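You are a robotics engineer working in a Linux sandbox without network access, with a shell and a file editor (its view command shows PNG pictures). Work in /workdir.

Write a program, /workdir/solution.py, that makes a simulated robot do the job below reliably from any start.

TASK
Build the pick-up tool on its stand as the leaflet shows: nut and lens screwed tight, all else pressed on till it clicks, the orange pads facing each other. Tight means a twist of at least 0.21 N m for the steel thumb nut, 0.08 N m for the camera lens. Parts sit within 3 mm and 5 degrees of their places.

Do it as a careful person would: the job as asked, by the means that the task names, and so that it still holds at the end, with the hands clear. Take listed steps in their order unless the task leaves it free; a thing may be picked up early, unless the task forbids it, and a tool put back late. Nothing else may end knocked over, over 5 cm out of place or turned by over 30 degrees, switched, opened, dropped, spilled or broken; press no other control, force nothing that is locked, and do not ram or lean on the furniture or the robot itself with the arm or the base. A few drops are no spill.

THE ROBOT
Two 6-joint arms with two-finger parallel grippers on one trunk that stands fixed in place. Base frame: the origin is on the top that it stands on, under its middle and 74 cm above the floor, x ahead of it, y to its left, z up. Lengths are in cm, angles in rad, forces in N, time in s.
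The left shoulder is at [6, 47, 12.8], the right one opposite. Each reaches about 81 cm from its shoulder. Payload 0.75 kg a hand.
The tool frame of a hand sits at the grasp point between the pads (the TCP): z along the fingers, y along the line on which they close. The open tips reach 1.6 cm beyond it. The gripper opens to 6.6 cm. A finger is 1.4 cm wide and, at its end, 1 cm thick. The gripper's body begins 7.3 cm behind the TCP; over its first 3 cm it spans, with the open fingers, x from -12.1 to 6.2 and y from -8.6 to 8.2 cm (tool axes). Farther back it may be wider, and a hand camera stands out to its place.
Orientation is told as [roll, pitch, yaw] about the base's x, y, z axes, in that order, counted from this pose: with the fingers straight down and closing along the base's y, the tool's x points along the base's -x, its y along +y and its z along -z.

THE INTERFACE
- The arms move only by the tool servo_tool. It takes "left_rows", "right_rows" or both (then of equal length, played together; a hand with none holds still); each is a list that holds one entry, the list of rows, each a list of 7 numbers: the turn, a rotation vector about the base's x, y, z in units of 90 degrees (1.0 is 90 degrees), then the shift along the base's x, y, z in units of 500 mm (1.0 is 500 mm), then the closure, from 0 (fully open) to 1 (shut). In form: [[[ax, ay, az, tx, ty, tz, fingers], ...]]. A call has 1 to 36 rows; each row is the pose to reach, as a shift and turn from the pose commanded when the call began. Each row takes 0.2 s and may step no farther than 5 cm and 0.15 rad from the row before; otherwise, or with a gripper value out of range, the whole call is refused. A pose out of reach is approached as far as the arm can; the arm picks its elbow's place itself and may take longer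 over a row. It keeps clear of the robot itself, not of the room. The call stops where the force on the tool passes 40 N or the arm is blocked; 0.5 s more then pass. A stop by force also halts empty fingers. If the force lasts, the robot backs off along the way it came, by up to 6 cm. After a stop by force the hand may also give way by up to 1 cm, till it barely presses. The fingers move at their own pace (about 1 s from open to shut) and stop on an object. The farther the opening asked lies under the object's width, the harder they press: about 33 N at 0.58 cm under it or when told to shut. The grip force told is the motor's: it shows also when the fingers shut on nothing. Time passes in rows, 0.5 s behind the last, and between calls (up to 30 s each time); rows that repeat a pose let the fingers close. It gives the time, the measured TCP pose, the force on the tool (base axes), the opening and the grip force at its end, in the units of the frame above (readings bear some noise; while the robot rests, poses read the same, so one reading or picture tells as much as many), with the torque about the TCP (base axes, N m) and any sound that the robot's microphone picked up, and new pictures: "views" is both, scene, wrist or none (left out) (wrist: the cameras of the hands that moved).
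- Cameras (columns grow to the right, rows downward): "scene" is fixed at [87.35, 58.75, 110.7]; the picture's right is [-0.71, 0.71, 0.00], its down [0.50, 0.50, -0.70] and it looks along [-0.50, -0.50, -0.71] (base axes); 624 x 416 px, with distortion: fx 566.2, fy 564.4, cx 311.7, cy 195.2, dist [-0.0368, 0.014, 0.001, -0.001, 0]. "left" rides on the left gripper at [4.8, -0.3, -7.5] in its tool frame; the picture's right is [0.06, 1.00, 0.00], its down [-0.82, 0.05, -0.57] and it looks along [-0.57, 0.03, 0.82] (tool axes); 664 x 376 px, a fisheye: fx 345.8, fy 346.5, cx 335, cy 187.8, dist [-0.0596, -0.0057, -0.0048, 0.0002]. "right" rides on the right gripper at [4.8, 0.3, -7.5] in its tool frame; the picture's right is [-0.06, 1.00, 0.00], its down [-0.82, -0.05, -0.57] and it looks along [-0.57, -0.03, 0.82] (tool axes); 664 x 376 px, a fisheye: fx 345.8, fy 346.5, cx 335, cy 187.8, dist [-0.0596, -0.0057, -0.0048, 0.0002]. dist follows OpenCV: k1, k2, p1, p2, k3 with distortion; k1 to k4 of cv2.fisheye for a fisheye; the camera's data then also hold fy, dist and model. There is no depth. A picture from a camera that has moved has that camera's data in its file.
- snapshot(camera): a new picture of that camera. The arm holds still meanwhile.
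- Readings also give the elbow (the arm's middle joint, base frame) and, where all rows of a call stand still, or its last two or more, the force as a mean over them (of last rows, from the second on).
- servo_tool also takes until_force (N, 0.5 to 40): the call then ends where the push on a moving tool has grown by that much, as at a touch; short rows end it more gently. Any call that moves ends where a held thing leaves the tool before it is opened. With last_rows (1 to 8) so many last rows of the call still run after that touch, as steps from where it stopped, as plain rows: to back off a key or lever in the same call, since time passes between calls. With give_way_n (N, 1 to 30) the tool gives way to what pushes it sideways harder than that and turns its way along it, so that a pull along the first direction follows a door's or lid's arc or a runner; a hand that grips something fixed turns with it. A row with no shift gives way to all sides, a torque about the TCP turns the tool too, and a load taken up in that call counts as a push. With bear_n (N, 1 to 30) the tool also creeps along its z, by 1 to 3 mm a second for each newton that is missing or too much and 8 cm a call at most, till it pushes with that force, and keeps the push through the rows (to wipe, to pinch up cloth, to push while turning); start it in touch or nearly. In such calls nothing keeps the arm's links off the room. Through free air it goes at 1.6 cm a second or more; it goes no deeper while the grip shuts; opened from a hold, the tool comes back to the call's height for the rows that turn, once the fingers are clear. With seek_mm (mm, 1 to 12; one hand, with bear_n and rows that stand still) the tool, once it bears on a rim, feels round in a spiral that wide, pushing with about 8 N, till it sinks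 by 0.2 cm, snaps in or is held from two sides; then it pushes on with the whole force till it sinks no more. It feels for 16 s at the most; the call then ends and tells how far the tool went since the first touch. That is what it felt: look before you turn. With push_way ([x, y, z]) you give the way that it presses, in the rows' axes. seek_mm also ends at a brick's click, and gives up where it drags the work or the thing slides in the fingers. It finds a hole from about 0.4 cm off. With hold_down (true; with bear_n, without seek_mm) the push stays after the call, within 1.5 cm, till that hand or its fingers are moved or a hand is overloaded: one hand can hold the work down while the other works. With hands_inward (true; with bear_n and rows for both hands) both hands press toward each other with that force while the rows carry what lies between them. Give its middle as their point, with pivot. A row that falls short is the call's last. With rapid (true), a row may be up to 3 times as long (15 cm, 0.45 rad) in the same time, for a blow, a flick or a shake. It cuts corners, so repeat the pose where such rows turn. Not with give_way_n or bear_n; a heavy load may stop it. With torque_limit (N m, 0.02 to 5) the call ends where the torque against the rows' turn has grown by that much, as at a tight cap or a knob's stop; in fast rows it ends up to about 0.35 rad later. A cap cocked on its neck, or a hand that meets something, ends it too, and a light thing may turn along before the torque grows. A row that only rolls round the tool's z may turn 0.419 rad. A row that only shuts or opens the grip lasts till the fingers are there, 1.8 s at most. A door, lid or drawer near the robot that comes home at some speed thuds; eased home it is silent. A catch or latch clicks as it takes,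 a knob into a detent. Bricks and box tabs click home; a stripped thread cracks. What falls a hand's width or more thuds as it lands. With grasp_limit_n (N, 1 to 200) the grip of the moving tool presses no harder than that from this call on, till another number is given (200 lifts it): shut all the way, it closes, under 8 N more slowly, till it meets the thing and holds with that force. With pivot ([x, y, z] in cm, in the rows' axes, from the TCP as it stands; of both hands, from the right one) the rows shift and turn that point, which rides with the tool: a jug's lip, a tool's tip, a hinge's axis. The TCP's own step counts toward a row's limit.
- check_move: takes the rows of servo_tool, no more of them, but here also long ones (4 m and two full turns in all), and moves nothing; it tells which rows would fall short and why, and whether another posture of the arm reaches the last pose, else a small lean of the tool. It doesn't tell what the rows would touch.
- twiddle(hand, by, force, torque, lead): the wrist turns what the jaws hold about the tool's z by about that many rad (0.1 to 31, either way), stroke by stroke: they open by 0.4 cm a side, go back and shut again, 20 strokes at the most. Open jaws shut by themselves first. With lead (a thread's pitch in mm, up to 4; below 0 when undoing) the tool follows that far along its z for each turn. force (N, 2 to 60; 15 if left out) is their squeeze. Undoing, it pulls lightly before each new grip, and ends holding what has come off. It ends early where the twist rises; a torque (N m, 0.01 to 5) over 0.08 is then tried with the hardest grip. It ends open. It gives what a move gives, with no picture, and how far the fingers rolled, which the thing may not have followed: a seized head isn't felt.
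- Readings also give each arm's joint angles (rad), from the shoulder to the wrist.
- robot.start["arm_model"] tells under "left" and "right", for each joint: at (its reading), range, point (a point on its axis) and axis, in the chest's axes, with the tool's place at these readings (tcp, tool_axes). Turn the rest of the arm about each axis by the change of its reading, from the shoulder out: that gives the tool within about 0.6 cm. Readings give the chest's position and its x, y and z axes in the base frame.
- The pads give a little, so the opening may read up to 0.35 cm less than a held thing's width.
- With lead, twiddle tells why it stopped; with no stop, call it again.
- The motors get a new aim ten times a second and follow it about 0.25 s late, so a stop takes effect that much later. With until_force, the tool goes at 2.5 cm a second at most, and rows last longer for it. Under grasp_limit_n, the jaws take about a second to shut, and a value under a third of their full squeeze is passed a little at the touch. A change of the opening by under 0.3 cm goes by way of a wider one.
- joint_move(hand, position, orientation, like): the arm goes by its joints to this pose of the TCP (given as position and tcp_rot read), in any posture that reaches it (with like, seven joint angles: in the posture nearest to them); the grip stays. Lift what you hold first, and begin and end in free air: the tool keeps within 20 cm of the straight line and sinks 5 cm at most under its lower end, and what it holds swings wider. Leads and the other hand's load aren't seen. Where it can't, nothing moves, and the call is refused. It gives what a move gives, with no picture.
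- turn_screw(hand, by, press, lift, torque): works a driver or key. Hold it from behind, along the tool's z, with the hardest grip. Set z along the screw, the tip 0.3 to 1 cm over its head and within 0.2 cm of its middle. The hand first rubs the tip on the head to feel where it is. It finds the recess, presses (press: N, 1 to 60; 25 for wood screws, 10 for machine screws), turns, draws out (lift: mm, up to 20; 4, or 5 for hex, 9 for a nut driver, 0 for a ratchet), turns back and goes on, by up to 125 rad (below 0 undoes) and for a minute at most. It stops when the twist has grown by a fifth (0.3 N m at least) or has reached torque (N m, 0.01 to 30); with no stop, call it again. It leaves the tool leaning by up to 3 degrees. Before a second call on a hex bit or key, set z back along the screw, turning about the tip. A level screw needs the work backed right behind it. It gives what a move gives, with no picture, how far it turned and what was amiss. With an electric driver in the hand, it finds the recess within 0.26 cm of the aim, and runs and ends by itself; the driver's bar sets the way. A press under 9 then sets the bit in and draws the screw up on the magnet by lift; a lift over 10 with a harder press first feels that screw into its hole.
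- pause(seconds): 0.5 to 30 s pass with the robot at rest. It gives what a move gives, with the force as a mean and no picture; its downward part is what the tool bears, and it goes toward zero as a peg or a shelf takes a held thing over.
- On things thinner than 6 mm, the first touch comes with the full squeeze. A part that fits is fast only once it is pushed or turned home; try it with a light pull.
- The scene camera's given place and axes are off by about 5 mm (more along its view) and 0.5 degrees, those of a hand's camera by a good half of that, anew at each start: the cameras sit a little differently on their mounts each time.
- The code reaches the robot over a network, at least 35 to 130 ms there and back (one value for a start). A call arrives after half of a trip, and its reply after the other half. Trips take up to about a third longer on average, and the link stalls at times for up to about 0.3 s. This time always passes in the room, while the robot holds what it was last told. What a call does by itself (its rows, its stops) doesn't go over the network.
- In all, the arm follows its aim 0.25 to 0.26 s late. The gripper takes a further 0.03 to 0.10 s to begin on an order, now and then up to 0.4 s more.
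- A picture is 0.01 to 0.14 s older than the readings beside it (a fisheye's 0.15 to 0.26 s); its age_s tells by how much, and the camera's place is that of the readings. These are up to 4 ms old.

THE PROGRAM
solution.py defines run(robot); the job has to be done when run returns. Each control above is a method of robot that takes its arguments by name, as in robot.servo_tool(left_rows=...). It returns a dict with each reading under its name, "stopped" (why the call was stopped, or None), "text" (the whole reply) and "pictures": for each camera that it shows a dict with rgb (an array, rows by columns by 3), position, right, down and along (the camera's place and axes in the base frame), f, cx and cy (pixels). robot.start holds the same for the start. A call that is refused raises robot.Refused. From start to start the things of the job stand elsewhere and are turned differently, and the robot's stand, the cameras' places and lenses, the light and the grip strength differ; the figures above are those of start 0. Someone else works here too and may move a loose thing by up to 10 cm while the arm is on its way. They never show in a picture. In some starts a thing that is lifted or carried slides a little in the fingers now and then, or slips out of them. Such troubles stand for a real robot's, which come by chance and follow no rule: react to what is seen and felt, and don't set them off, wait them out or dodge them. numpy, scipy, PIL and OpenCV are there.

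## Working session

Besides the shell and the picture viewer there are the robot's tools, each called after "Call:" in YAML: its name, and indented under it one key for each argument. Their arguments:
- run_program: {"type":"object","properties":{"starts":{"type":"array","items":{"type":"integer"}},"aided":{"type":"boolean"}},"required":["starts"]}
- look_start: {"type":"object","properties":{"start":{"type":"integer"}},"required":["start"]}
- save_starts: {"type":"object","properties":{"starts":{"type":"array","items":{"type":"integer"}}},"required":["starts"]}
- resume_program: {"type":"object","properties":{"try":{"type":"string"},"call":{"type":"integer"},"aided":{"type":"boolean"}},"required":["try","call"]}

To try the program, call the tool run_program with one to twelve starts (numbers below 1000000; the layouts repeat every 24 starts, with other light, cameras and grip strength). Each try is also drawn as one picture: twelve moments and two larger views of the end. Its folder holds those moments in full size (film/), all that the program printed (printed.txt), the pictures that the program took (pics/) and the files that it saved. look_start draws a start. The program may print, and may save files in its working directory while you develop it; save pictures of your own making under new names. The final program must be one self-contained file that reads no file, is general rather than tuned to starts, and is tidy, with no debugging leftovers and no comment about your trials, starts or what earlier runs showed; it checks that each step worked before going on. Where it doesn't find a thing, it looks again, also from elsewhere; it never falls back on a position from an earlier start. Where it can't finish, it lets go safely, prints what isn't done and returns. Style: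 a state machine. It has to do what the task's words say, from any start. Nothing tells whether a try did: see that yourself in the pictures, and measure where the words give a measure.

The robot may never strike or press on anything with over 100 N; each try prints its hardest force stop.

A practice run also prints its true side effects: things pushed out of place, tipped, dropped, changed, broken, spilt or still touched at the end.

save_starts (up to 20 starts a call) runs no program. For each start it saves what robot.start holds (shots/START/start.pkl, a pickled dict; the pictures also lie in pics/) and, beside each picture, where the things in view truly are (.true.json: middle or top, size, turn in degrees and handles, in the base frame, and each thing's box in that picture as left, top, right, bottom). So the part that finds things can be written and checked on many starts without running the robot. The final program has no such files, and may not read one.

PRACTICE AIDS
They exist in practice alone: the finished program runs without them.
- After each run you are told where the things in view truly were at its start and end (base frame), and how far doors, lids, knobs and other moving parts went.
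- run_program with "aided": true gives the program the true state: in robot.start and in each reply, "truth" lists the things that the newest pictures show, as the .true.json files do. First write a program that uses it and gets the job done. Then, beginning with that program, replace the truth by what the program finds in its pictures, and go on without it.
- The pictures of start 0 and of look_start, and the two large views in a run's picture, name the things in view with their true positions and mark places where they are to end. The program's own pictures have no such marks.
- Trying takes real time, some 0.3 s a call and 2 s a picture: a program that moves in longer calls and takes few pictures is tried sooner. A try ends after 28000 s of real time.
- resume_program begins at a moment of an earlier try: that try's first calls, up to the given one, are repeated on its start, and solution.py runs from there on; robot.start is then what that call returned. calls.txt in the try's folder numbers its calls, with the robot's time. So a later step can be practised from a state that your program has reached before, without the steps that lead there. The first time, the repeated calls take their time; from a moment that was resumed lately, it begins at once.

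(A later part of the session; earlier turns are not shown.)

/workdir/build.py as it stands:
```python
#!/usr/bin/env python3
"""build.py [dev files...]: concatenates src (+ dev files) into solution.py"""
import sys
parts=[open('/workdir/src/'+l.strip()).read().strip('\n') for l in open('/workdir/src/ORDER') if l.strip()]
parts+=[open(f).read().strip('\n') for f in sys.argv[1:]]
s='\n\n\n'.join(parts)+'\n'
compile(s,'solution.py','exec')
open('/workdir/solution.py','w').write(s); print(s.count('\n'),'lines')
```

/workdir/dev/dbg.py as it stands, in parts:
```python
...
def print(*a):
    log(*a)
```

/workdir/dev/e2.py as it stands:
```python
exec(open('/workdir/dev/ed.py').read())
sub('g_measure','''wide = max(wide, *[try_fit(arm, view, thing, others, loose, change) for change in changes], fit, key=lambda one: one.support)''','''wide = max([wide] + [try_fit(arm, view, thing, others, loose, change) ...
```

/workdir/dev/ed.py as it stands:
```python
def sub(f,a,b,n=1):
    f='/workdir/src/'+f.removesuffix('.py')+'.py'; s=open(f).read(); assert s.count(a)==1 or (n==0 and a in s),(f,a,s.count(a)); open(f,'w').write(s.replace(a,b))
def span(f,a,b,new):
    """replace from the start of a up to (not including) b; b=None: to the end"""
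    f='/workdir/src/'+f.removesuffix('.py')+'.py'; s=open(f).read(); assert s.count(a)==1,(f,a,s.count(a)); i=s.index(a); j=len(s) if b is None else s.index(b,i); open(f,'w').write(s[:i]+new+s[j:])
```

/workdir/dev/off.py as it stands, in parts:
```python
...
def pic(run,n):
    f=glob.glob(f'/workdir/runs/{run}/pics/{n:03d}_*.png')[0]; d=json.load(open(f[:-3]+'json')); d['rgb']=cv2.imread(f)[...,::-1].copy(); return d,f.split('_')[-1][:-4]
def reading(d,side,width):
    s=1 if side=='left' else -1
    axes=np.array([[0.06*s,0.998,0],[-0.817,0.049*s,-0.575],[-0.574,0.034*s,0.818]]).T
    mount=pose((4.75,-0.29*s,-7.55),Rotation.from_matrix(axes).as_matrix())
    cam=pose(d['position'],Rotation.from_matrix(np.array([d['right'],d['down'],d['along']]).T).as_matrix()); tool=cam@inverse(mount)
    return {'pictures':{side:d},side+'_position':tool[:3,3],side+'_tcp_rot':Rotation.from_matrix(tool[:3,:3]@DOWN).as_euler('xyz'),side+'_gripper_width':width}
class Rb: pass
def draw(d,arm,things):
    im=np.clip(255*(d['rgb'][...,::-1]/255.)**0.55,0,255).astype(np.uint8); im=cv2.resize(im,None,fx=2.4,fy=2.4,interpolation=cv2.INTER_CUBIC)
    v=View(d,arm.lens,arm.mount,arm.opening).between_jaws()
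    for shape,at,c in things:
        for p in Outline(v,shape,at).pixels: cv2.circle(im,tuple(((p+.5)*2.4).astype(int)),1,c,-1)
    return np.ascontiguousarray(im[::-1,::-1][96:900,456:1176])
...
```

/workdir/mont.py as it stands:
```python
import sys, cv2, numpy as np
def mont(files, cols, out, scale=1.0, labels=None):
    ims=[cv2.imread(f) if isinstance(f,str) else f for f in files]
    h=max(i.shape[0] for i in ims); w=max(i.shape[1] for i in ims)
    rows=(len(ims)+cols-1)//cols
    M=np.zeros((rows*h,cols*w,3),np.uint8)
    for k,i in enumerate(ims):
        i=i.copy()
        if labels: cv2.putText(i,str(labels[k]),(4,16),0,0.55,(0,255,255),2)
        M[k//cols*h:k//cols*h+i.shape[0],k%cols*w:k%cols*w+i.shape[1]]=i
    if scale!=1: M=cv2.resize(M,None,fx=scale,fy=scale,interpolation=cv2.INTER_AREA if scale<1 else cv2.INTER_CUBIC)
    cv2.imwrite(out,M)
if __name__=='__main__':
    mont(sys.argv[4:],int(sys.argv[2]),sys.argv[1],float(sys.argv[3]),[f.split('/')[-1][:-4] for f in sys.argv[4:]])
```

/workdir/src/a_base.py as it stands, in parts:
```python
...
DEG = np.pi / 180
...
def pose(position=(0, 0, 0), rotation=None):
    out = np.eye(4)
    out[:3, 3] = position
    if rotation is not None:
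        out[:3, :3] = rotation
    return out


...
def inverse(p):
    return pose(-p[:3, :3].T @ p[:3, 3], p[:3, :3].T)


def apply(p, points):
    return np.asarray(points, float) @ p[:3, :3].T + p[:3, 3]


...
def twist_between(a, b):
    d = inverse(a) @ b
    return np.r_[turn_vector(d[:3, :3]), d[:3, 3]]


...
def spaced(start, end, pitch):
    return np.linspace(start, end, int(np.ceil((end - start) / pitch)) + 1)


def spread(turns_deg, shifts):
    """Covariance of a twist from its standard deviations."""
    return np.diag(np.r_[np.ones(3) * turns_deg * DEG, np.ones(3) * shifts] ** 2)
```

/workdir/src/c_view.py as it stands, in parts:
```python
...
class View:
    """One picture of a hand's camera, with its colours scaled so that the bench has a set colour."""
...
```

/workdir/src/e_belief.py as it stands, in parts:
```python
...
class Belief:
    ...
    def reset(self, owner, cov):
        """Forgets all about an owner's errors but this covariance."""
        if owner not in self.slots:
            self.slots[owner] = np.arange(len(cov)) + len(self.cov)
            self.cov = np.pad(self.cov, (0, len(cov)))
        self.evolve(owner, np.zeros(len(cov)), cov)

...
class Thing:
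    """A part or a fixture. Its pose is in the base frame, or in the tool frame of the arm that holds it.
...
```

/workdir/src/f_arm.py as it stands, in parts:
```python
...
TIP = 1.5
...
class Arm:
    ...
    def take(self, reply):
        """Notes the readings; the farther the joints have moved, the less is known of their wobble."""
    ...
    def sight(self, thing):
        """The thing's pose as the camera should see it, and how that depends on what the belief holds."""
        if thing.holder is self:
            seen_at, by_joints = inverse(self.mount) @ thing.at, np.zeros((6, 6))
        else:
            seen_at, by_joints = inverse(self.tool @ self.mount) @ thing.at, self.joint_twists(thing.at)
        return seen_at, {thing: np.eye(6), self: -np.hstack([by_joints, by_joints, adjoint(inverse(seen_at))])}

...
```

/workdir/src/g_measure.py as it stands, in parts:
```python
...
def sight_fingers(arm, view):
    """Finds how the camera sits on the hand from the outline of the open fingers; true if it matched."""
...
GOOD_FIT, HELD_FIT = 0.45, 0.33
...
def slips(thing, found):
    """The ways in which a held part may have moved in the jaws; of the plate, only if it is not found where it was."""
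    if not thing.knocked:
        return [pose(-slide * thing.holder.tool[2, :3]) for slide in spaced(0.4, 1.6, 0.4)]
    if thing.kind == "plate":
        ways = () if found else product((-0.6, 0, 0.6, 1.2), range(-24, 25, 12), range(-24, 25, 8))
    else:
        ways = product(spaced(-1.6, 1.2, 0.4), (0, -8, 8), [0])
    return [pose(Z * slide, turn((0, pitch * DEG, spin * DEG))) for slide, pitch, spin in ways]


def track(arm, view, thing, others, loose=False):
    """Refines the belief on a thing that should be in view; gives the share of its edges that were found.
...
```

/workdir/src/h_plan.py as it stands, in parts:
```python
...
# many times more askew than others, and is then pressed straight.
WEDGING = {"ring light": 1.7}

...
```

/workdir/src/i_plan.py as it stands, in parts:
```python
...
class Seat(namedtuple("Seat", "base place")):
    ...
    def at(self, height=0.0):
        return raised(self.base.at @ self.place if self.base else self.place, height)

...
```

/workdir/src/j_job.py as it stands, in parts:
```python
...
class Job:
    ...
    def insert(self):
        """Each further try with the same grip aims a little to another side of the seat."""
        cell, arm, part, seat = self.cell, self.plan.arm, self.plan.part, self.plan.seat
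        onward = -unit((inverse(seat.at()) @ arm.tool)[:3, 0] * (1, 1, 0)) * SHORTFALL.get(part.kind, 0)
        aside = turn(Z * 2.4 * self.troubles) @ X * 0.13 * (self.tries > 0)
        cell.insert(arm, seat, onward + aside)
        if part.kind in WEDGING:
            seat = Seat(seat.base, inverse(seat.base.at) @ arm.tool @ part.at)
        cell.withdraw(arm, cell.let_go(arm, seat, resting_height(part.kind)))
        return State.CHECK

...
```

Call:
run_program:
  starts: [240,241,242,243,245,246,252,253,254,255,257,262]
  aided: true

```text
start 240: the program ran to its end; ended at 788 s after 498 calls; force stops 1, the hardest at 40 N; side effects: none; picture: runs/056_start240/film.png
truly, at the start (base frame, cm): adapter plate middle [30.9, -27.9, 1.2], turned 90.0 degrees; steel thumb nut middle [14.1, -26.6, 1.0], turned 6.0 degrees; red air coupling middle [-3.2, 17.2, 1.3], turned -99.0 degrees; blue air coupling middle [36.2, 1.8, 1.3], turned 97.0 degrees; black camera middle [9.1, -5.8, 2.5], turned -27.0 degrees; camera lens middle [21.7, -17.2, 1.8], turned 10.0 degrees; ring light middle [5.6, -30.5, 0.8], turned -20.0 degrees; white diffuser middle [12.5, 7.7, 0.6], turned -93.0 degrees; gripper body middle [5.9, 21.1, 2.0], turned 51.0 degrees; vacuum block middle [21.9, 16.2, 3.1], turned -149.0 degrees; gripper finger middle [36.6, -2.0, 2.2], turned -12.0 degrees; gripper finger middle [13.4, -0.3, 2.2], turned 26.0 degrees; suction cup middle [33.1, 13.3, 1.0], turned -17.0 degrees; finger rest middle [20.8, 26.0, 0.7], turned 90.0 degrees
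truly, at the end (base frame, cm): adapter plate middle [22.4, 1.1, 5.5], turned 90.0 degrees; steel thumb nut middle [22.3, 1.0, 7.6], turned -96.0 degrees; red air coupling middle [-3.2, 17.2, 1.3], turned -99.0 degrees; blue air coupling middle [36.2, 1.8, 1.3], turned 97.0 degrees; black camera middle [22.3, -5.6, 7.6], turned -180.0 degrees; camera lens middle [22.3, -5.6, 11.3], turned 131.0 degrees; ring light middle [22.3, -5.6, 12.4], turned -51.0 degrees; white diffuser middle [12.5, 7.7, 0.6], turned -93.0 degrees; gripper body middle [5.9, 21.1, 2.0], turned 51.0 degrees; vacuum block middle [21.9, 16.2, 3.1], turned -149.0 degrees; gripper finger middle [36.6, -2.0, 2.2], turned -12.0 degrees; suction cup middle [9.9, 29.3, 1.0], turned 104.0 degrees; gripper finger middle [13.4, -0.3, 2.2], turned 26.0 degrees; suction cup middle [33.1, 13.3, 1.0], turned -17.0 degrees; finger rest middle [20.8, 26.0, 0.7], turned 90.0 degrees; leaflet middle [-17.5, 10.3, 13.3], turned 87.0 degrees
offset -0.2 0
 inserted [-1.9 -1.9 -4.6  0.2  0.2] 0.17 sn2 pop1 bla [22.4, -5.5, 7.6] t0 | rin [22.1, -5.6, 13.3] t18
 sits True [-1.9 -1.9 -4.6  0.2  0.2] 0.33 sn2 pop1 bla [22.4, -5.5, 7.6] t0 | rin [22.1, -5.6, 13.3] t18
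 sits True [-2.  -1.9 -4.6  0.2  0.1] 0.36 sn2 pop2 bla [22.4, -5.6, 7.6] t0 | rin [22.3, -5.6, 13.0] t9
 shifted [-0. -0.  0.]
 sits True [-0.4 -0.1 -0.2  0.8 -1. ] 0.75 sn3 pop2 bla [22.3, -5.6, 7.6] t0 | rin [22.3, -5.6, 12.4] t1
Not all the mounted parts are clicked in.

start 241: the program ran to its end; ended at 704 s after 432 calls; force stops 0; side effects: none; picture: runs/056_start241/film.png
truly, at the start (base frame, cm): adapter plate middle [8.8, 24.7, 1.2], turned 53.0 degrees; steel thumb nut middle [38.9, 17.3, 1.0], turned 53.0 degrees; red air coupling middle [32.8, -28.6, 1.3], turned 5.0 degrees; blue air coupling middle [35.9, -23.1, 1.3], turned -66.0 degrees; black camera middle [23.3, 21.0, 2.5], turned -15.0 degrees; camera lens middle [23.6, -7.0, 1.8], turned -105.0 degrees; ring light middle [31.8, 16.2, 0.8], turned -81.0 degrees; white diffuser middle [19.4, -21.4, 0.6], turned -179.0 degrees; gripper body middle [2.2, -18.4, 2.0], turned 135.0 degrees; vacuum block middle [26.3, -52.9, 3.1], turned 68.0 degrees; gripper finger middle [23.6, -34.2, 2.2], turned 68.0 degrees; suction cup middle [27.1, -24.3, 1.0], turned -48.0 degrees; gripper finger middle [9.6, -20.8, 2.2], turned 43.0 degrees; suction cup middle [31.0, -16.8, 1.0], turned 68.0 degrees; finger rest middle [14.2, -31.0, 0.7], turned -90.0 degrees; leaflet middle [51.5, -9.2, 13.3], turned -94.0 degrees
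truly, at the end (base frame, cm): adapter plate middle [12.7, -6.1, 5.5], turned -90.0 degrees; steel thumb nut middle [12.7, -6.0, 7.6], turned -158.0 degrees; red air coupling middle [32.8, -28.6, 1.3], turned 5.0 degrees; blue air coupling middle [35.9, -23.1, 1.3], turned -66.0 degrees; black camera middle [12.7, 0.5, 7.6], turned 90.0 degrees; camera lens middle [12.7, 0.5, 11.3], turned -98.0 degrees; ring light middle [12.7, 0.5, 12.4], turned 49.0 degrees; white diffuser middle [19.4, -21.4, 0.6], turned -179.0 degrees; gripper body middle [2.2, -18.4, 2.0], turned 135.0 degrees; vacuum block middle [26.3, -52.9, 3.1], turned 68.0 degrees; gripper finger middle [23.6, -34.2, 2.2], turned 68.0 degrees; suction cup middle [27.1, -24.3, 1.0], turned -48.0 degrees; gripper finger middle [9.6, -20.8, 2.2], turned 43.0 degrees; suction cup middle [31.0, -16.8, 1.0], turned 68.0 degrees; finger rest middle [14.2, -31.0, 0.7], turned -90.0 degrees; leaflet middle [51.5, -9.2, 13.3], turned -94.0 degrees
offset -0.17 0
 inserted [-0.7  0.4  7.2  5.5  1. ] 0.55 sn2 pop1 bla [12.7, 0.5, 7.6] t1 | rin [12.6, 0.5, 13.0] t7
 sits True [-0.3 -0.1  6.9  5.  -0.1] 0.66 sn2 pop1 bla [12.7, 0.5, 7.6] t0 | rin [12.6, 0.5, 13.0] t6
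 sits True [-0.2  0.2  0.7 -0.3 -1.1] 0.68 sn3 pop1 bla [12.7, 0.5, 7.6] t0 | rin [12.7, 0.5, 12.4] t0
Not all the mounted parts are clicked in.

start 242: the program ran to its end; ended at 741 s after 448 calls; force stops 0; side effects: none; picture: runs/056_start242/film.png
truly, at the start (base frame, cm): adapter plate middle [4.1, 18.1, 1.2], turned -98.0 degrees; steel thumb nut middle [34.8, -1.5, 1.0], turned 118.0 degrees; red air coupling middle [36.9, -11.4, 1.3], turned 116.0 degrees; blue air coupling middle [27.9, 16.1, 1.3], turned 130.0 degrees; black camera middle [41.3, 19.1, 2.5], turned -55.0 degrees; camera lens middle [27.8, 5.3, 1.8], turned -47.0 degrees; ring light middle [16.6, 23.7, 0.8], turned -102.0 degrees; white diffuser middle [19.2, 13.9, 0.6], turned -22.0 degrees; gripper body middle [1.0, -15.8, 2.0], turned 166.0 degrees; vacuum block middle [24.9, -1.9, 3.1], turned 93.0 degrees; gripper finger middle [25.2, -39.0, 2.2], turned 92.0 degrees; suction cup middle [9.3, -34.0, 1.0], turned -90.0 degrees; gripper finger middle [12.2, -22.7, 2.2], turned -109.0 degrees; suction cup middle [36.0, -40.1, 1.0], turned 149.0 degrees; leaflet middle [50.8, -7.9, 13.3], turned -88.0 degrees; finger rest middle [14.2, -31.0, 0.7], turned -90.0 degrees
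truly, at the end (base frame, cm): adapter plate middle [12.8, -6.1, 5.5], turned -90.0 degrees; steel thumb nut middle [12.7, -6.0, 7.6], turned -56.0 degrees; red air coupling middle [36.9, -11.4, 1.3], turned 116.0 degrees; blue air coupling middle [27.9, 16.1, 1.3], turned 130.0 degrees; black camera middle [12.7, 0.5, 7.6], turned -180.0 degrees; camera lens middle [12.7, 0.5, 11.3], turned 27.0 degrees; ring light middle [12.7, 0.5, 12.4], turned -123.0 degrees; white diffuser middle [19.2, 13.9, 0.6], turned -22.0 degrees; gripper body middle [1.0, -15.8, 2.0], turned 166.0 degrees; vacuum block middle [24.9, -1.9, 3.1], turned 93.0 degrees; gripper finger middle [25.2, -39.0, 2.2], turned 92.0 degrees; suction cup middle [9.3, -34.0, 1.0], turned -90.0 degrees; gripper finger middle [12.2, -22.7, 2.2], turned -109.0 degrees; suction cup middle [36.0, -40.1, 1.0], turned 149.0 degrees; finger rest middle [14.2, -31.0, 0.7], turned -90.0 degrees; leaflet middle [50.8, -7.9, 13.3], turned -88.0 degrees
offset -0.15 0
 inserted [ 0.8  0.   6.4 -7.   2.2] 0.58 sn2 pop1 bla [12.7, 0.5, 7.6] t0 | rin [12.7, 0.6, 13.0] t8
 sits True [ 0.8 -0.2  6.1 -6.6  2.1] 0.71 sn2 pop1 bla [12.7, 0.5, 7.6] t0 | rin [12.7, 0.6, 13.0] t8
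 sits True [ 0.3  0.1 -0.3  0.8  0.5] 0.66 sn3 pop1 bla [12.7, 0.5, 7.6] t0 | rin [12.7, 0.5, 12.4] t1
The tool is built.

start 243: the program ran to its end; ended at 788 s after 496 calls; force stops 0; side effects: none; picture: runs/056_start243/film.png
truly, at the start (base frame, cm): adapter plate middle [6.2, 23.6, 1.2], turned 68.0 degrees; steel thumb nut middle [20.3, -0.4, 1.0], turned -3.0 degrees; red air coupling middle [34.3, 5.3, 1.3], turned -73.0 degrees; blue air coupling middle [19.4, 9.7, 1.3], turned -164.0 degrees; black camera middle [43.3, 18.3, 2.5], turned 78.0 degrees; camera lens middle [26.9, -3.4, 1.8], turned -145.0 degrees; ring light middle [23.7, 21.7, 0.8], turned -25.0 degrees; white diffuser middle [24.0, 35.8, 0.6], turned -18.0 degrees; gripper body middle [19.7, -41.9, 2.0], turned -137.0 degrees; vacuum block middle [25.0, 4.4, 3.1], turned 162.0 degrees; gripper finger middle [13.6, -36.5, 0.6], turned 17.0 degrees; suction cup middle [23.0, -17.5, 1.0], turned 101.0 degrees; gripper finger middle [32.8, -5.7, 2.2], turned -134.0 degrees; suction cup middle [9.6, -22.6, 1.0], turned 159.0 degrees; finger rest middle [14.7, -28.7, 0.7], turned -86.0 degrees
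truly, at the end (base frame, cm): adapter plate middle [12.8, -6.0, 5.5], turned -90.0 degrees; steel thumb nut middle [12.7, -6.0, 7.6], turned -25.0 degrees; red air coupling middle [34.3, 5.3, 1.3], turned -73.0 degrees; black camera middle [12.8, 0.5, 7.7], turned -90.0 degrees; camera lens middle [12.8, 0.5, 11.4], turned -100.0 degrees; ring light middle [12.8, 0.5, 12.5], turned -45.0 degrees; white diffuser middle [24.0, 35.8, 0.6], turned -18.0 degrees; gripper body middle [19.7, -41.9, 2.0], turned -137.0 degrees; vacuum block middle [25.0, 4.4, 3.1], turned 162.0 degrees; gripper finger middle [13.6, -36.5, 0.6], turned 17.0 degrees; suction cup middle [23.0, -17.5, 1.0], turned 101.0 degrees; gripper finger middle [32.8, -5.7, 2.2], turned -134.0 degrees; suction cup middle [9.6, -22.6, 1.0], turned 159.0 degrees; finger rest middle [14.7, -28.7, 0.7], turned -86.0 degrees; leaflet middle [50.3, -7.6, 13.3], turned -93.0 degrees
offset 0.3 0
 inserted [ 3.1  0.8 -4.6  0.8  0.2] 0.13 sn2 pop1 bla [12.8, 0.6, 7.6] t0 | rin [13.0, 0.6, 13.3] t17
 sits True [ 3.   0.8 -4.6  0.8  0.2] 0.30 sn2 pop1 bla [12.8, 0.6, 7.6] t0 | rin [13.0, 0.6, 13.3] t17
 sits True [ 0.5 -0.1  0.8  0.6  1.2] 0.69 sn3 pop2 bla [12.8, 0.5, 7.7] t0 | rin [12.8, 0.5, 12.5] t1
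Not all the mounted parts are clicked in.

start 245: the program ran to its end; ended at 894 s after 565 calls; force stops 0; side effects: none; picture: runs/056_start245/film.png
truly, at the start (base frame, cm): adapter plate middle [6.9, 15.6, 1.2], turned 2.0 degrees; steel thumb nut middle [9.5, -19.3, 1.0], turned -167.0 degrees; red air coupling middle [19.9, 26.8, 1.3], turned -140.0 degrees; blue air coupling middle [21.8, -42.9, 1.3], turned 158.0 degrees; black camera middle [15.3, 33.9, 2.5], turned -39.0 degrees; camera lens middle [38.4, 16.8, 1.8], turned 96.0 degrees; ring light middle [22.2, 13.1, 0.8], turned -166.0 degrees; white diffuser middle [29.2, 3.2, 0.6], turned 68.0 degrees; gripper body middle [20.7, -23.7, 2.0], turned 116.0 degrees; vacuum block middle [32.1, -27.9, 3.1], turned -115.0 degrees; gripper finger middle [3.9, -12.8, 2.2], turned 15.0 degrees; suction cup middle [24.9, -9.3, 1.0], turned 155.0 degrees; gripper finger middle [19.2, 5.8, 2.2], turned 31.0 degrees; suction cup middle [24.9, -15.1, 1.0], turned -114.0 degrees; leaflet middle [49.4, -14.3, 13.3], turned -93.0 degrees; finger rest middle [14.2, -31.0, 0.7], turned -90.0 degrees
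truly, at the end (base frame, cm): adapter plate middle [12.8, -5.9, 5.5], turned -90.0 degrees; steel thumb nut middle [12.7, -6.0, 7.6], turned -69.0 degrees; red air coupling middle [19.9, 26.8, 1.3], turned -140.0 degrees; blue air coupling middle [21.8, -42.9, 1.3], turned 158.0 degrees; black camera middle [12.7, 0.6, 7.6], turned -90.0 degrees; camera lens middle [12.7, 0.6, 11.3], turned -175.0 degrees; ring light middle [12.7, 0.6, 12.4], turned -89.0 degrees; white diffuser middle [29.2, 3.2, 0.6], turned 68.0 degrees; gripper body middle [20.7, -23.7, 2.0], turned 116.0 degrees; vacuum block middle [32.1, -27.9, 3.1], turned -115.0 degrees; gripper finger middle [3.9, -12.8, 2.2], turned 15.0 degrees; suction cup middle [24.9, -9.3, 1.0], turned 155.0 degrees; gripper finger middle [19.2, 5.8, 2.2], turned 31.0 degrees; suction cup middle [24.9, -15.1, 1.0], turned -114.0 degrees; finger rest middle [14.2, -31.0, 0.7], turned -90.0 degrees; leaflet middle [49.4, -14.3, 13.3], turned -93.0 degrees
Trouble: the hand did not get down to the nut.
Trouble: the hand did not get down to the nut.
Trouble: the camera slipped out of the left hand.
offset -0.2 0
 inserted [-0.1  0.   5.9  0.7  0.1] 0.52 sn5 pop4 bla [12.7, 0.7, 7.6] t0 | rin [12.7, 0.7, 12.9] t1
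 sits True [-0.   0.1  5.6  0.9 -0.2] 0.66 sn5 pop4 bla [12.7, 0.7, 7.6] t0 | rin [12.7, 0.7, 12.9] t1
 sits True [-0.4 -0.1  0.7  0.8 -1. ] 0.68 sn6 pop5 bla [12.7, 0.6, 7.6] t0 | rin [12.7, 0.6, 12.4] t0
Not all the mounted parts are clicked in.

start 246: the program ran to its end; ended at 696 s after 436 calls; force stops 0; side effects: none; picture: runs/056_start246/film.png
truly, at the start (base frame, cm): adapter plate middle [12.8, 29.0, 1.2], turned -33.0 degrees; steel thumb nut middle [34.7, -10.1, 1.0], turned 41.0 degrees; red air coupling middle [24.8, 2.3, 1.3], turned -75.0 degrees; blue air coupling middle [37.0, -23.4, 1.3], turned 81.0 degrees; black camera middle [12.6, 15.3, 2.5], turned -117.0 degrees; camera lens middle [25.1, 10.0, 1.8], turned 123.0 degrees; ring light middle [35.8, 11.2, 0.8], turned 115.0 degrees; white diffuser middle [40.4, 34.5, 0.6], turned -8.0 degrees; gripper body middle [3.3, -16.3, 2.0], turned -44.0 degrees; vacuum block middle [25.7, -6.5, 3.1], turned 96.0 degrees; gripper finger middle [16.2, -13.6, 2.2], turned 88.0 degrees; suction cup middle [10.2, -35.1, 1.0], turned 176.0 degrees; gripper finger middle [20.0, -42.7, 2.2], turned -91.0 degrees; suction cup middle [25.5, -29.4, 1.0], turned 163.0 degrees; leaflet middle [51.5, 4.6, 13.3], turned -90.0 degrees; finger rest middle [14.2, -26.0, 0.7], turned -90.0 degrees
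truly, at the end (base frame, cm): adapter plate middle [12.7, -1.0, 5.5], turned -90.0 degrees; steel thumb nut middle [12.7, -1.0, 7.6], turned -70.0 degrees; red air coupling middle [24.8, 2.3, 1.3], turned -75.0 degrees; blue air coupling middle [37.0, -23.4, 1.3], turned 81.0 degrees; black camera middle [12.7, 5.6, 7.6], turned -90.0 degrees; camera lens middle [12.7, 5.6, 11.3], turned 108.0 degrees; ring light middle [12.5, 5.6, 13.3], turned -91.0 degrees; white diffuser middle [40.4, 34.5, 0.6], turned -8.0 degrees; gripper body middle [3.3, -16.3, 2.0], turned -44.0 degrees; vacuum block middle [25.7, -6.5, 3.1], turned 96.0 degrees; gripper finger middle [16.2, -13.6, 2.2], turned 88.0 degrees; suction cup middle [10.2, -35.1, 1.0], turned 176.0 degrees; gripper finger middle [20.0, -42.7, 2.2], turned -91.0 degrees; suction cup middle [25.5, -29.4, 1.0], turned 163.0 degrees; finger rest middle [14.2, -26.0, 0.7], turned -90.0 degrees; leaflet middle [51.5, 4.6, 13.3], turned -90.0 degrees
offset -0.28 0
 inserted [ 0.1 -0.  10.8 17.   3.8] 0.53 sn4 pop3 bla [12.7, 5.6, 7.6] t0 | rin [12.5, 5.6, 13.3] t19
 sits False [ 0.1 -0.  10.5 17.   3.6] 0.73 sn4 pop3 bla [12.7, 5.6, 7.6] t0 | rin [12.5, 5.6, 13.3] t19
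Trouble: the ring light does not sit in its place.
Not mounted: ring light

start 252: the program ran to its end; ended at 859 s after 539 calls; force stops 0; side effects: none; picture: runs/056_start252/film.png
truly, at the start (base frame, cm): adapter plate middle [13.7, 24.5, 1.2], turned -83.0 degrees; steel thumb nut middle [20.5, -25.5, 1.0], turned -59.0 degrees; red air coupling middle [33.6, -25.5, 1.3], turned -28.0 degrees; blue air coupling middle [22.4, -36.8, 1.3], turned 152.0 degrees; black camera middle [25.2, 37.8, 2.5], turned -19.0 degrees; camera lens middle [20.0, -8.9, 1.8], turned -90.0 degrees; ring light middle [27.0, 23.9, 0.8], turned -147.0 degrees; white diffuser middle [31.0, -17.8, 0.6], turned -20.0 degrees; gripper body middle [4.7, -23.2, 2.0], turned -175.0 degrees; vacuum block middle [27.3, -43.3, 3.1], turned -27.0 degrees; gripper finger middle [28.8, -7.5, 2.2], turned -61.0 degrees; suction cup middle [25.0, -25.0, 1.0], turned 86.0 degrees; gripper finger middle [7.4, -28.1, 2.2], turned -138.0 degrees; suction cup middle [4.5, -15.1, 1.0], turned 125.0 degrees; finger rest middle [14.2, -31.0, 0.7], turned -90.0 degrees; leaflet middle [51.9, -15.3, 13.3], turned -88.0 degrees
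truly, at the end (base frame, cm): adapter plate middle [12.8, -6.0, 5.5], turned -90.0 degrees; steel thumb nut middle [12.7, -6.0, 7.6], turned -154.0 degrees; red air coupling middle [33.6, -25.5, 1.3], turned -28.0 degrees; blue air coupling middle [22.4, -36.8, 1.3], turned 152.0 degrees; black camera middle [12.8, 0.5, 7.6], turned 90.0 degrees; camera lens middle [12.8, 0.5, 11.3], turned -83.0 degrees; ring light middle [12.8, 0.5, 12.4], turned -118.0 degrees; white diffuser middle [31.0, -17.8, 0.6], turned -20.0 degrees; gripper body middle [4.7, -23.2, 2.0], turned -175.0 degrees; vacuum block middle [27.3, -43.3, 3.1], turned -27.0 degrees; gripper finger middle [28.8, -7.5, 2.2], turned -61.0 degrees; suction cup middle [25.0, -25.0, 1.0], turned 86.0 degrees; gripper finger middle [7.4, -28.1, 2.2], turned -138.0 degrees; suction cup middle [4.5, -15.1, 1.0], turned 125.0 degrees; finger rest middle [14.2, -31.0, 0.7], turned -90.0 degrees; leaflet middle [51.9, -15.3, 13.3], turned -88.0 degrees
offset 0 0.18
 inserted [ 0.8  0.7  5.1 -0.7  0.3] 0.54 sn3 pop3 bla [12.7, 0.6, 7.6] t1 | rin [12.7, 0.7, 12.9] t1
 sits True [ 0.3 -0.1  4.9 -0.9 -0.3] 0.67 sn3 pop3 bla [12.7, 0.6, 7.6] t0 | rin [12.7, 0.6, 12.9] t1
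 sits True [-0.1 -0.6 -0.2 -0.1 -0.8] 0.69 sn4 pop3 bla [12.8, 0.5, 7.6] t0 | rin [12.8, 0.5, 12.4] t1
Not all the mounted parts are clicked in.

start 253: the program ran to its end; ended at 846 s after 744 calls; force stops 0; side effects: none; picture: runs/056_start253/film.png
truly, at the start (base frame, cm): adapter plate middle [26.9, -19.2, 1.2], turned 84.0 degrees; steel thumb nut middle [-1.6, 8.3, 1.0], turned 48.0 degrees; red air coupling middle [27.6, 16.0, 1.3], turned -167.0 degrees; blue air coupling middle [27.9, 10.7, 1.3], turned -73.0 degrees; black camera middle [14.6, -19.5, 2.5], turned -111.0 degrees; camera lens middle [10.6, -33.1, 1.8], turned -30.0 degrees; ring light middle [9.3, -11.0, 0.8], turned 162.0 degrees; white diffuser middle [5.2, -22.7, 0.6], turned -77.0 degrees; gripper body middle [8.1, 5.6, 2.0], turned -136.0 degrees; vacuum block middle [9.1, 19.8, 3.1], turned -70.0 degrees; gripper finger middle [18.3, 31.6, 2.7], turned 156.0 degrees; suction cup middle [0.8, 27.5, 1.0], turned -76.0 degrees; gripper finger middle [8.6, 28.5, 2.2], turned 62.0 degrees; suction cup middle [29.4, 25.7, 1.0], turned -58.0 degrees; finger rest middle [16.7, 30.0, 0.7], turned 90.0 degrees
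truly, at the end (base frame, cm): adapter plate middle [17.3, 5.9, 5.5], turned 90.0 degrees; steel thumb nut middle [17.3, 6.0, 7.6], turned -40.0 degrees; red air coupling middle [27.6, 16.0, 1.3], turned -167.0 degrees; blue air coupling middle [27.9, 10.7, 1.3], turned -73.0 degrees; black camera middle [17.3, -0.6, 7.6], turned 90.0 degrees; camera lens middle [17.3, -0.6, 11.3], turned -87.0 degrees; ring light middle [17.3, -0.6, 12.4], turned 180.0 degrees; white diffuser middle [5.2, -22.7, 0.6], turned -77.0 degrees; gripper body middle [8.1, 5.6, 2.0], turned -136.0 degrees; vacuum block middle [9.1, 19.8, 3.1], turned -70.0 degrees; gripper finger middle [18.3, 31.6, 2.7], turned 156.0 degrees; suction cup middle [0.8, 27.5, 1.0], turned -76.0 degrees; gripper finger middle [8.6, 28.5, 2.2], turned 62.0 degrees; suction cup middle [29.4, 25.7, 1.0], turned -58.0 degrees; finger rest middle [16.7, 30.0, 0.7], turned 90.0 degrees; leaflet middle [-22.5, 14.8, 13.3], turned 86.0 degrees
Trouble: the nut is not where it was.
offset 0 -0.22
 inserted [-0.4 -2.3  6.9 -3.5  0.9] 0.55 sn2 pop2 bla [17.4, -0.8, 7.7] t2 | rin [17.3, -0.9, 13.0] t4
 sits True [ 0.2  0.1  7.4 -2.9  2.3] 0.69 sn2 pop2 bla [17.4, -0.7, 7.7] t0 | rin [17.3, -0.7, 13.1] t5
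 sits True [0.  0.5 0.7 1.3 1.5] 0.72 sn3 pop2 bla [17.3, -0.6, 7.6] t0 | rin [17.3, -0.6, 12.4] t3
Not all the mounted parts are clicked in.

start 254: the program ran to its end; ended at 817 s after 504 calls; force stops 0; side effects: none; picture: runs/056_start254/film.png
truly, at the start (base frame, cm): adapter plate middle [8.2, 23.1, 1.2], turned -118.0 degrees; steel thumb nut middle [23.1, -2.0, 1.0], turned -126.0 degrees; red air coupling middle [-2.3, -13.3, 1.3], turned -45.0 degrees; blue air coupling middle [26.0, -28.9, 1.3], turned 158.0 degrees; black camera middle [33.4, 9.3, 2.5], turned 120.0 degrees; camera lens middle [23.8, 11.7, 1.8], turned 179.0 degrees; ring light middle [32.0, 18.1, 0.8], turned 47.0 degrees; white diffuser middle [23.0, 22.5, 0.6], turned -178.0 degrees; gripper body middle [29.4, -22.2, 2.0], turned -175.0 degrees; vacuum block middle [31.2, -5.1, 3.1], turned 113.0 degrees; gripper finger middle [32.7, -15.9, 2.2], turned 31.0 degrees; suction cup middle [26.0, 3.8, 1.0], turned 129.0 degrees; gripper finger middle [5.8, -14.9, 2.2], turned 18.0 degrees; suction cup middle [22.7, -6.8, 1.0], turned 106.0 degrees; leaflet middle [50.4, -4.9, 13.3], turned -93.0 degrees; finger rest middle [14.2, -26.0, 0.7], turned -90.0 degrees
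truly, at the end (base frame, cm): adapter plate middle [12.7, -1.1, 5.5], turned -90.0 degrees; steel thumb nut middle [12.7, -1.0, 7.6], turned 178.0 degrees; red air coupling middle [-2.3, -13.3, 1.3], turned -45.0 degrees; blue air coupling middle [26.0, -28.9, 1.3], turned 158.0 degrees; black camera middle [12.7, 5.5, 7.6], turned -90.0 degrees; camera lens middle [12.7, 5.5, 11.3], turned 86.0 degrees; ring light middle [12.7, 5.5, 12.4], turned -179.0 degrees; white diffuser middle [23.0, 22.5, 0.6], turned -178.0 degrees; gripper body middle [29.4, -22.2, 2.0], turned -175.0 degrees; vacuum block middle [31.2, -5.1, 3.1], turned 113.0 degrees; gripper finger middle [32.7, -15.9, 2.2], turned 31.0 degrees; suction cup middle [26.0, 3.8, 1.0], turned 129.0 degrees; gripper finger middle [5.8, -14.9, 2.2], turned 18.0 degrees; suction cup middle [22.7, -6.8, 1.0], turned 106.0 degrees; finger rest middle [14.2, -26.0, 0.7], turned -90.0 degrees; leaflet middle [50.4, -4.9, 13.3], turned -93.0 degrees
Trouble: the lens is not where it was.
offset -0.15 0
 inserted [-0.6 -0.5  7.8 10.3  6. ] 0.56 sn2 pop1 bla [12.7, 5.5, 7.6] t0 | rin [12.6, 5.6, 13.2] t12
 sits True [-0.6 -0.5  7.7  9.9  5.7] 0.75 sn2 pop1 bla [12.7, 5.5, 7.6] t0 | rin [12.6, 5.6, 13.2] t12
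 sits True [-0.2 -0.2 -0.2 -0.6  0.3] 0.68 sn3 pop1 bla [12.7, 5.5, 7.6] t0 | rin [12.7, 5.5, 12.4] t1
The tool is built.

start 255: the program ran to its end; ended at 865 s after 540 calls; force stops 0; side effects: none; picture: runs/056_start255/film.png
truly, at the start (base frame, cm): adapter plate middle [5.0, 25.7, 1.2], turned 121.0 degrees; steel thumb nut middle [21.4, 17.9, 1.0], turned 151.0 degrees; red air coupling middle [15.1, 10.8, 1.3], turned -105.0 degrees; blue air coupling middle [19.2, -36.5, 1.3], turned 93.0 degrees; black camera middle [23.0, -5.2, 2.5], turned 29.0 degrees; camera lens middle [32.0, 12.3, 1.8], turned 161.0 degrees; ring light middle [21.4, 25.9, 0.8], turned -133.0 degrees; white diffuser middle [24.2, 3.3, 0.6], turned 51.0 degrees; gripper body middle [26.3, -39.5, 2.0], turned 132.0 degrees; vacuum block middle [34.8, -29.9, 3.1], turned 121.0 degrees; gripper finger middle [3.5, -13.2, 2.2], turned -76.0 degrees; suction cup middle [17.4, -19.1, 1.0], turned -113.0 degrees; gripper finger middle [0.9, -30.2, 2.2], turned 34.0 degrees; suction cup middle [5.2, -23.3, 1.0], turned -153.0 degrees; finger rest middle [14.2, -31.0, 0.7], turned -90.0 degrees
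truly, at the end (base frame, cm): adapter plate middle [12.7, -6.1, 5.5], turned -90.0 degrees; steel thumb nut middle [12.7, -6.0, 7.6], turned 116.0 degrees; red air coupling middle [15.1, 10.8, 1.3], turned -105.0 degrees; blue air coupling middle [19.2, -36.5, 1.3], turned 93.0 degrees; black camera middle [12.7, 0.5, 7.6], turned 0.0 degrees; camera lens middle [12.7, 0.5, 11.3], turned -123.0 degrees; ring light middle [12.4, 0.5, 13.3], turned -105.0 degrees; white diffuser middle [24.2, 3.3, 0.6], turned 51.0 degrees; gripper body middle [26.3, -39.5, 2.0], turned 132.0 degrees; vacuum block middle [34.8, -29.9, 3.1], turned 121.0 degrees; gripper finger middle [3.5, -13.2, 2.2], turned -76.0 degrees; suction cup middle [17.4, -19.1, 1.0], turned -113.0 degrees; gripper finger middle [0.9, -30.2, 2.2], turned 34.0 degrees; suction cup middle [5.2, -23.3, 1.0], turned -153.0 degrees; finger rest middle [14.2, -31.0, 0.7], turned -90.0 degrees; leaflet middle [50.7, -6.4, 13.3], turned -94.0 degrees
Trouble: the nut is not where it was.
Trouble: the nut slipped out of the left hand.
offset -0.15 0
 inserted [-1.4  0.5 -6.1  1.2 -0.2] 0.12 sn5 pop4 bla [12.7, 0.5, 7.6] t0 | rin [12.4, 0.5, 13.3] t16
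 sits False [-1.4  0.5 -6.1  1.2 -0.2] 0.31 sn5 pop4 bla [12.7, 0.5, 7.6] t0 | rin [12.4, 0.5, 13.3] t16
Trouble: the ring light does not sit in its place.
Not mounted: ring light

start 257: the program ran to its end; ended at 713 s after 430 calls; force stops 0; side effects: none; picture: runs/056_start257/film.png
truly, at the start (base frame, cm): adapter plate middle [10.1, 18.7, 1.2], turned -82.0 degrees; steel thumb nut middle [34.1, 3.2, 1.0], turned 39.0 degrees; red air coupling middle [32.2, -8.5, 1.3], turned 122.0 degrees; black camera middle [21.4, 15.4, 2.5], turned -73.0 degrees; camera lens middle [21.5, 31.5, 1.8], turned -14.0 degrees; ring light middle [30.2, 33.6, 0.8], turned 29.0 degrees; white diffuser middle [30.0, 22.1, 0.6], turned -1.0 degrees; gripper body middle [33.5, -21.8, 2.0], turned 70.0 degrees; vacuum block middle [23.0, -3.7, 3.1], turned -112.0 degrees; gripper finger middle [31.4, -36.5, 2.2], turned 135.0 degrees; suction cup middle [26.1, -17.9, 1.0], turned 57.0 degrees; gripper finger middle [22.7, -27.3, 2.2], turned -151.0 degrees; suction cup middle [17.8, -20.8, 1.0], turned 126.0 degrees; leaflet middle [50.2, -4.6, 13.3], turned -86.0 degrees; finger rest middle [14.2, -31.0, 0.7], turned -90.0 degrees
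truly, at the end (base frame, cm): adapter plate middle [12.8, -6.1, 5.5], turned -90.0 degrees; steel thumb nut middle [12.7, -6.0, 7.6], turned -162.0 degrees; red air coupling middle [32.2, -8.5, 1.3], turned 122.0 degrees; blue air coupling middle [7.7, -18.9, 1.3], turned -39.0 degrees; black camera middle [12.7, 0.6, 7.6], turned -90.0 degrees; camera lens middle [12.7, 0.6, 11.3], turned 75.0 degrees; ring light middle [12.7, 0.6, 12.3], turned 58.0 degrees; white diffuser middle [30.0, 22.1, 0.6], turned -1.0 degrees; gripper body middle [33.5, -21.8, 2.0], turned 70.0 degrees; vacuum block middle [23.0, -3.7, 3.1], turned -112.0 degrees; gripper finger middle [31.4, -36.5, 2.2], turned 135.0 degrees; suction cup middle [26.1, -17.9, 1.0], turned 57.0 degrees; gripper finger middle [22.7, -27.3, 2.2], turned -151.0 degrees; suction cup middle [17.8, -20.8, 1.0], turned 126.0 degrees; finger rest middle [14.2, -31.0, 0.7], turned -90.0 degrees; leaflet middle [50.2, -4.6, 13.3], turned -86.0 degrees
offset -0.13 -0.13
 inserted [-1.2 -0.4 -3.1  1.1 -0.8] 0.17 sn2 pop2 bla [12.7, 0.5, 7.6] t0 | rin [12.6, 0.5, 13.4] t12
 sits True [-1.2 -0.4 -3.1  1.1 -0.8] 0.32 sn2 pop2 bla [12.7, 0.5, 7.6] t0 | rin [12.6, 0.5, 13.4] t13
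 sits True [ 0.3  0.  -0.4  0.6 -0.9] 0.69 sn3 pop2 bla [12.7, 0.6, 7.6] t0 | rin [12.7, 0.6, 12.3] t1
Not all the mounted parts are clicked in.

start 262: the program ran to its end; ended at 705 s after 440 calls; force stops 0; side effects: none; picture: runs/056_start262/film.png
truly, at the start (base frame, cm): adapter plate middle [12.5, 31.5, 1.2], turned 25.0 degrees; steel thumb nut middle [20.5, -3.1, 1.0], turned 12.0 degrees; red air coupling middle [-1.4, -9.0, 1.3], turned -123.0 degrees; blue air coupling middle [21.0, -27.4, 1.3], turned 97.0 degrees; black camera middle [47.7, 16.3, 2.5], turned 36.0 degrees; camera lens middle [14.2, 16.4, 1.8], turned -85.0 degrees; ring light middle [31.2, 12.4, 0.8], turned 154.0 degrees; white diffuser middle [31.4, -4.1, 0.6], turned 145.0 degrees; gripper body middle [27.0, -44.8, 2.0], turned 68.0 degrees; vacuum block middle [25.7, -30.8, 3.1], turned -64.0 degrees; gripper finger middle [26.6, -17.7, 2.2], turned 117.0 degrees; suction cup middle [32.6, -14.0, 1.0], turned 106.0 degrees; gripper finger middle [21.0, -35.8, 2.2], turned 27.0 degrees; suction cup middle [38.4, -4.3, 1.0], turned -12.0 degrees; finger rest middle [14.2, -31.0, 0.7], turned -90.0 degrees; leaflet middle [52.3, -12.4, 13.3], turned -91.0 degrees
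truly, at the end (base frame, cm): adapter plate middle [12.8, -6.1, 5.5], turned -90.0 degrees; steel thumb nut middle [12.7, -6.0, 7.6], turned -180.0 degrees; red air coupling middle [-1.4, -9.0, 1.3], turned -123.0 degrees; blue air coupling middle [21.0, -27.4, 1.3], turned 97.0 degrees; black camera middle [12.7, 0.5, 7.6], turned -90.0 degrees; camera lens middle [12.7, 0.5, 11.3], turned -118.0 degrees; ring light middle [12.7, 0.5, 12.4], turned 128.0 degrees; white diffuser middle [31.4, -4.1, 0.6], turned 145.0 degrees; gripper body middle [27.0, -44.8, 2.0], turned 68.0 degrees; vacuum block middle [25.7, -30.8, 3.1], turned -64.0 degrees; gripper finger middle [26.6, -17.7, 2.2], turned 117.0 degrees; suction cup middle [32.6, -14.0, 1.0], turned 106.0 degrees; gripper finger middle [21.0, -35.8, 2.2], turned 27.0 degrees; suction cup middle [38.4, -4.3, 1.0], turned -12.0 degrees; finger rest middle [14.2, -31.0, 0.7], turned -90.0 degrees; leaflet middle [52.3, -12.4, 13.3], turned -91.0 degrees
offset 0.22 0
 inserted [ 2.7  0.1 -5.6  0.9  0.4] 0.12 sn2 pop1 bla [12.7, 0.5, 7.6] t0 | rin [12.9, 0.4, 13.3] t16
 sits True [ 2.7  0.1 -5.6  0.9  0.4] 0.32 sn2 pop1 bla [12.7, 0.5, 7.6] t0 | rin [12.9, 0.4, 13.3] t17
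 sits True [ 0.5 -0.  -0.2  0.6  0.8] 0.68 sn3 pop2 bla [12.7, 0.5, 7.6] t0 | rin [12.7, 0.5, 12.4] t1
Not all the mounted parts are clicked in.
```

```bash
cd /workdir && python3 - <<'EOF'
exec(open('/workdir/dev/ed.py').read())
sub('g_measure','''        ways = product(spaced(-1.6, 1.2, 0.4), (0, -8, 8), [0])
''','''        ways = product(spaced(-1.6, 1.2, 0.4), (0, -8, 8), [0])
    if thing.kind in WEDGING:
        ways = [*ways, *product((-1.8, -1.5, -1.2), (-17, -12, 12, 17), [0])]
''')
sub('h_plan','WEDGING = {"ring light": 1.7}','WEDGING = {"ring light": 2.3}')
sub('j_job','''        if part.kind in WEDGING:
''','''        if part.kind in WEDGING and part.support > HELD_FIT:
''')
EOF
python3 build.py && cat > dev/off2.py <<'EOF'
import time
exec(open('/workdir/dev/off.py').read().split("if __name__")[0])
from mont import mont
ims=[];names=[]
for st in (240,243,255,257,262,246,254,245):
    run=f'056_start{st}'
    fs=sorted(glob.glob(f'/workdir/runs/{run}/pics/*.png'),key=lambda f:int(f.split('/')[-1].split('_')[0]))
    ns=[int(f.split('/')[-1].split('_')[0]) for f in fs]
    sits=open(f'/workdir/runs/{run}/printed.txt').read().count(' sits'); 
    # the picture after the sink is the last one that follows a gap of > 12 calls with the jaws round the ring
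    best=None
    for k in range(len(ns)-1,len(ns)-9,-1):
        if ns[k]-ns[k-1]>12 and ns[k-1]-ns[k-2]==2: best=k; break
    k=best; d,side=pic(run,ns[k-1]); r=Rb(); r.start=reading(d,side,5.7); b=Belief(); arm=Arm(r,side,b)
    d0,_=pic(run,ns[k-5]); arm.take(reading(d0,side,6.6)); ok=sight_fingers(arm,View(d0,arm.lens,arm.mount,6.6)); arm.take(r.start)
    ring=Thing('ring light',inverse(arm.tool)@pose(apply(arm.tool,Z*(TIP+.25)))); ring.holder=arm; arm.held=ring; ring.knocked=False
    b.reset(ring,spread([3,3,8],.2))
    for _ in range(2): s0=track(arm,View(d,arm.lens,arm.mount,5.7),ring,[])
    was=ring.at.copy(); ring.knocked=True
    d,_=pic(run,ns[k]); arm.take(reading(d,side,5.7)); t=time.process_time()
    s=track(arm,View(d,arm.lens,arm.mount,5.7),ring,[]); print(st,ns[k],ok,f'{s0:.2f} -> {s:.2f}',ring.at[:3,3]-was[:3,3],twist_between(was,ring.at)[:3]/DEG,f'{time.process_time()-t:.1f}s')
    ims.append(draw(d,arm,[(ring.shape,arm.sight(ring)[0],(0,0,255))])); names.append(str(st))
mont(ims,4,'/workdir/v/m.png',.55,names)
EOF
python3 dev/off2.py
```

```text
2522 lines
240 544 False 0.13 -> 0.25 [0. 0. 0.] [0. 0. 0.] 2.0s
243 526 True 0.52 -> 0.54 [ 0.29 -0.   -1.44] [-1.13 15.69  0.  ] 0.9s
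255 583 True 0.25 -> 0.13 [0. 0. 0.] [0. 0. 0.] 1.2s
257 479 False 0.14 -> 0.20 [0. 0. 0.] [0. 0. 0.] 1.1s
262 486 False 0.11 -> 0.11 [0. 0. 0.] [0. 0. 0.] 2.9s
246 478 True 0.21 -> 0.51 [-0.35 -0.01 -1.54] [ -8.76 -16.73   0.  ] 1.3s
254 529 True 0.51 -> 0.52 [-0.29  0.   -1.31] [ -4.08 -13.1   -0.  ] 1.3s
245 596 True 0.50 -> 0.49 [-0.1   0.01 -0.94] [-0.45 -0.85 -0.  ] 1.3s
```

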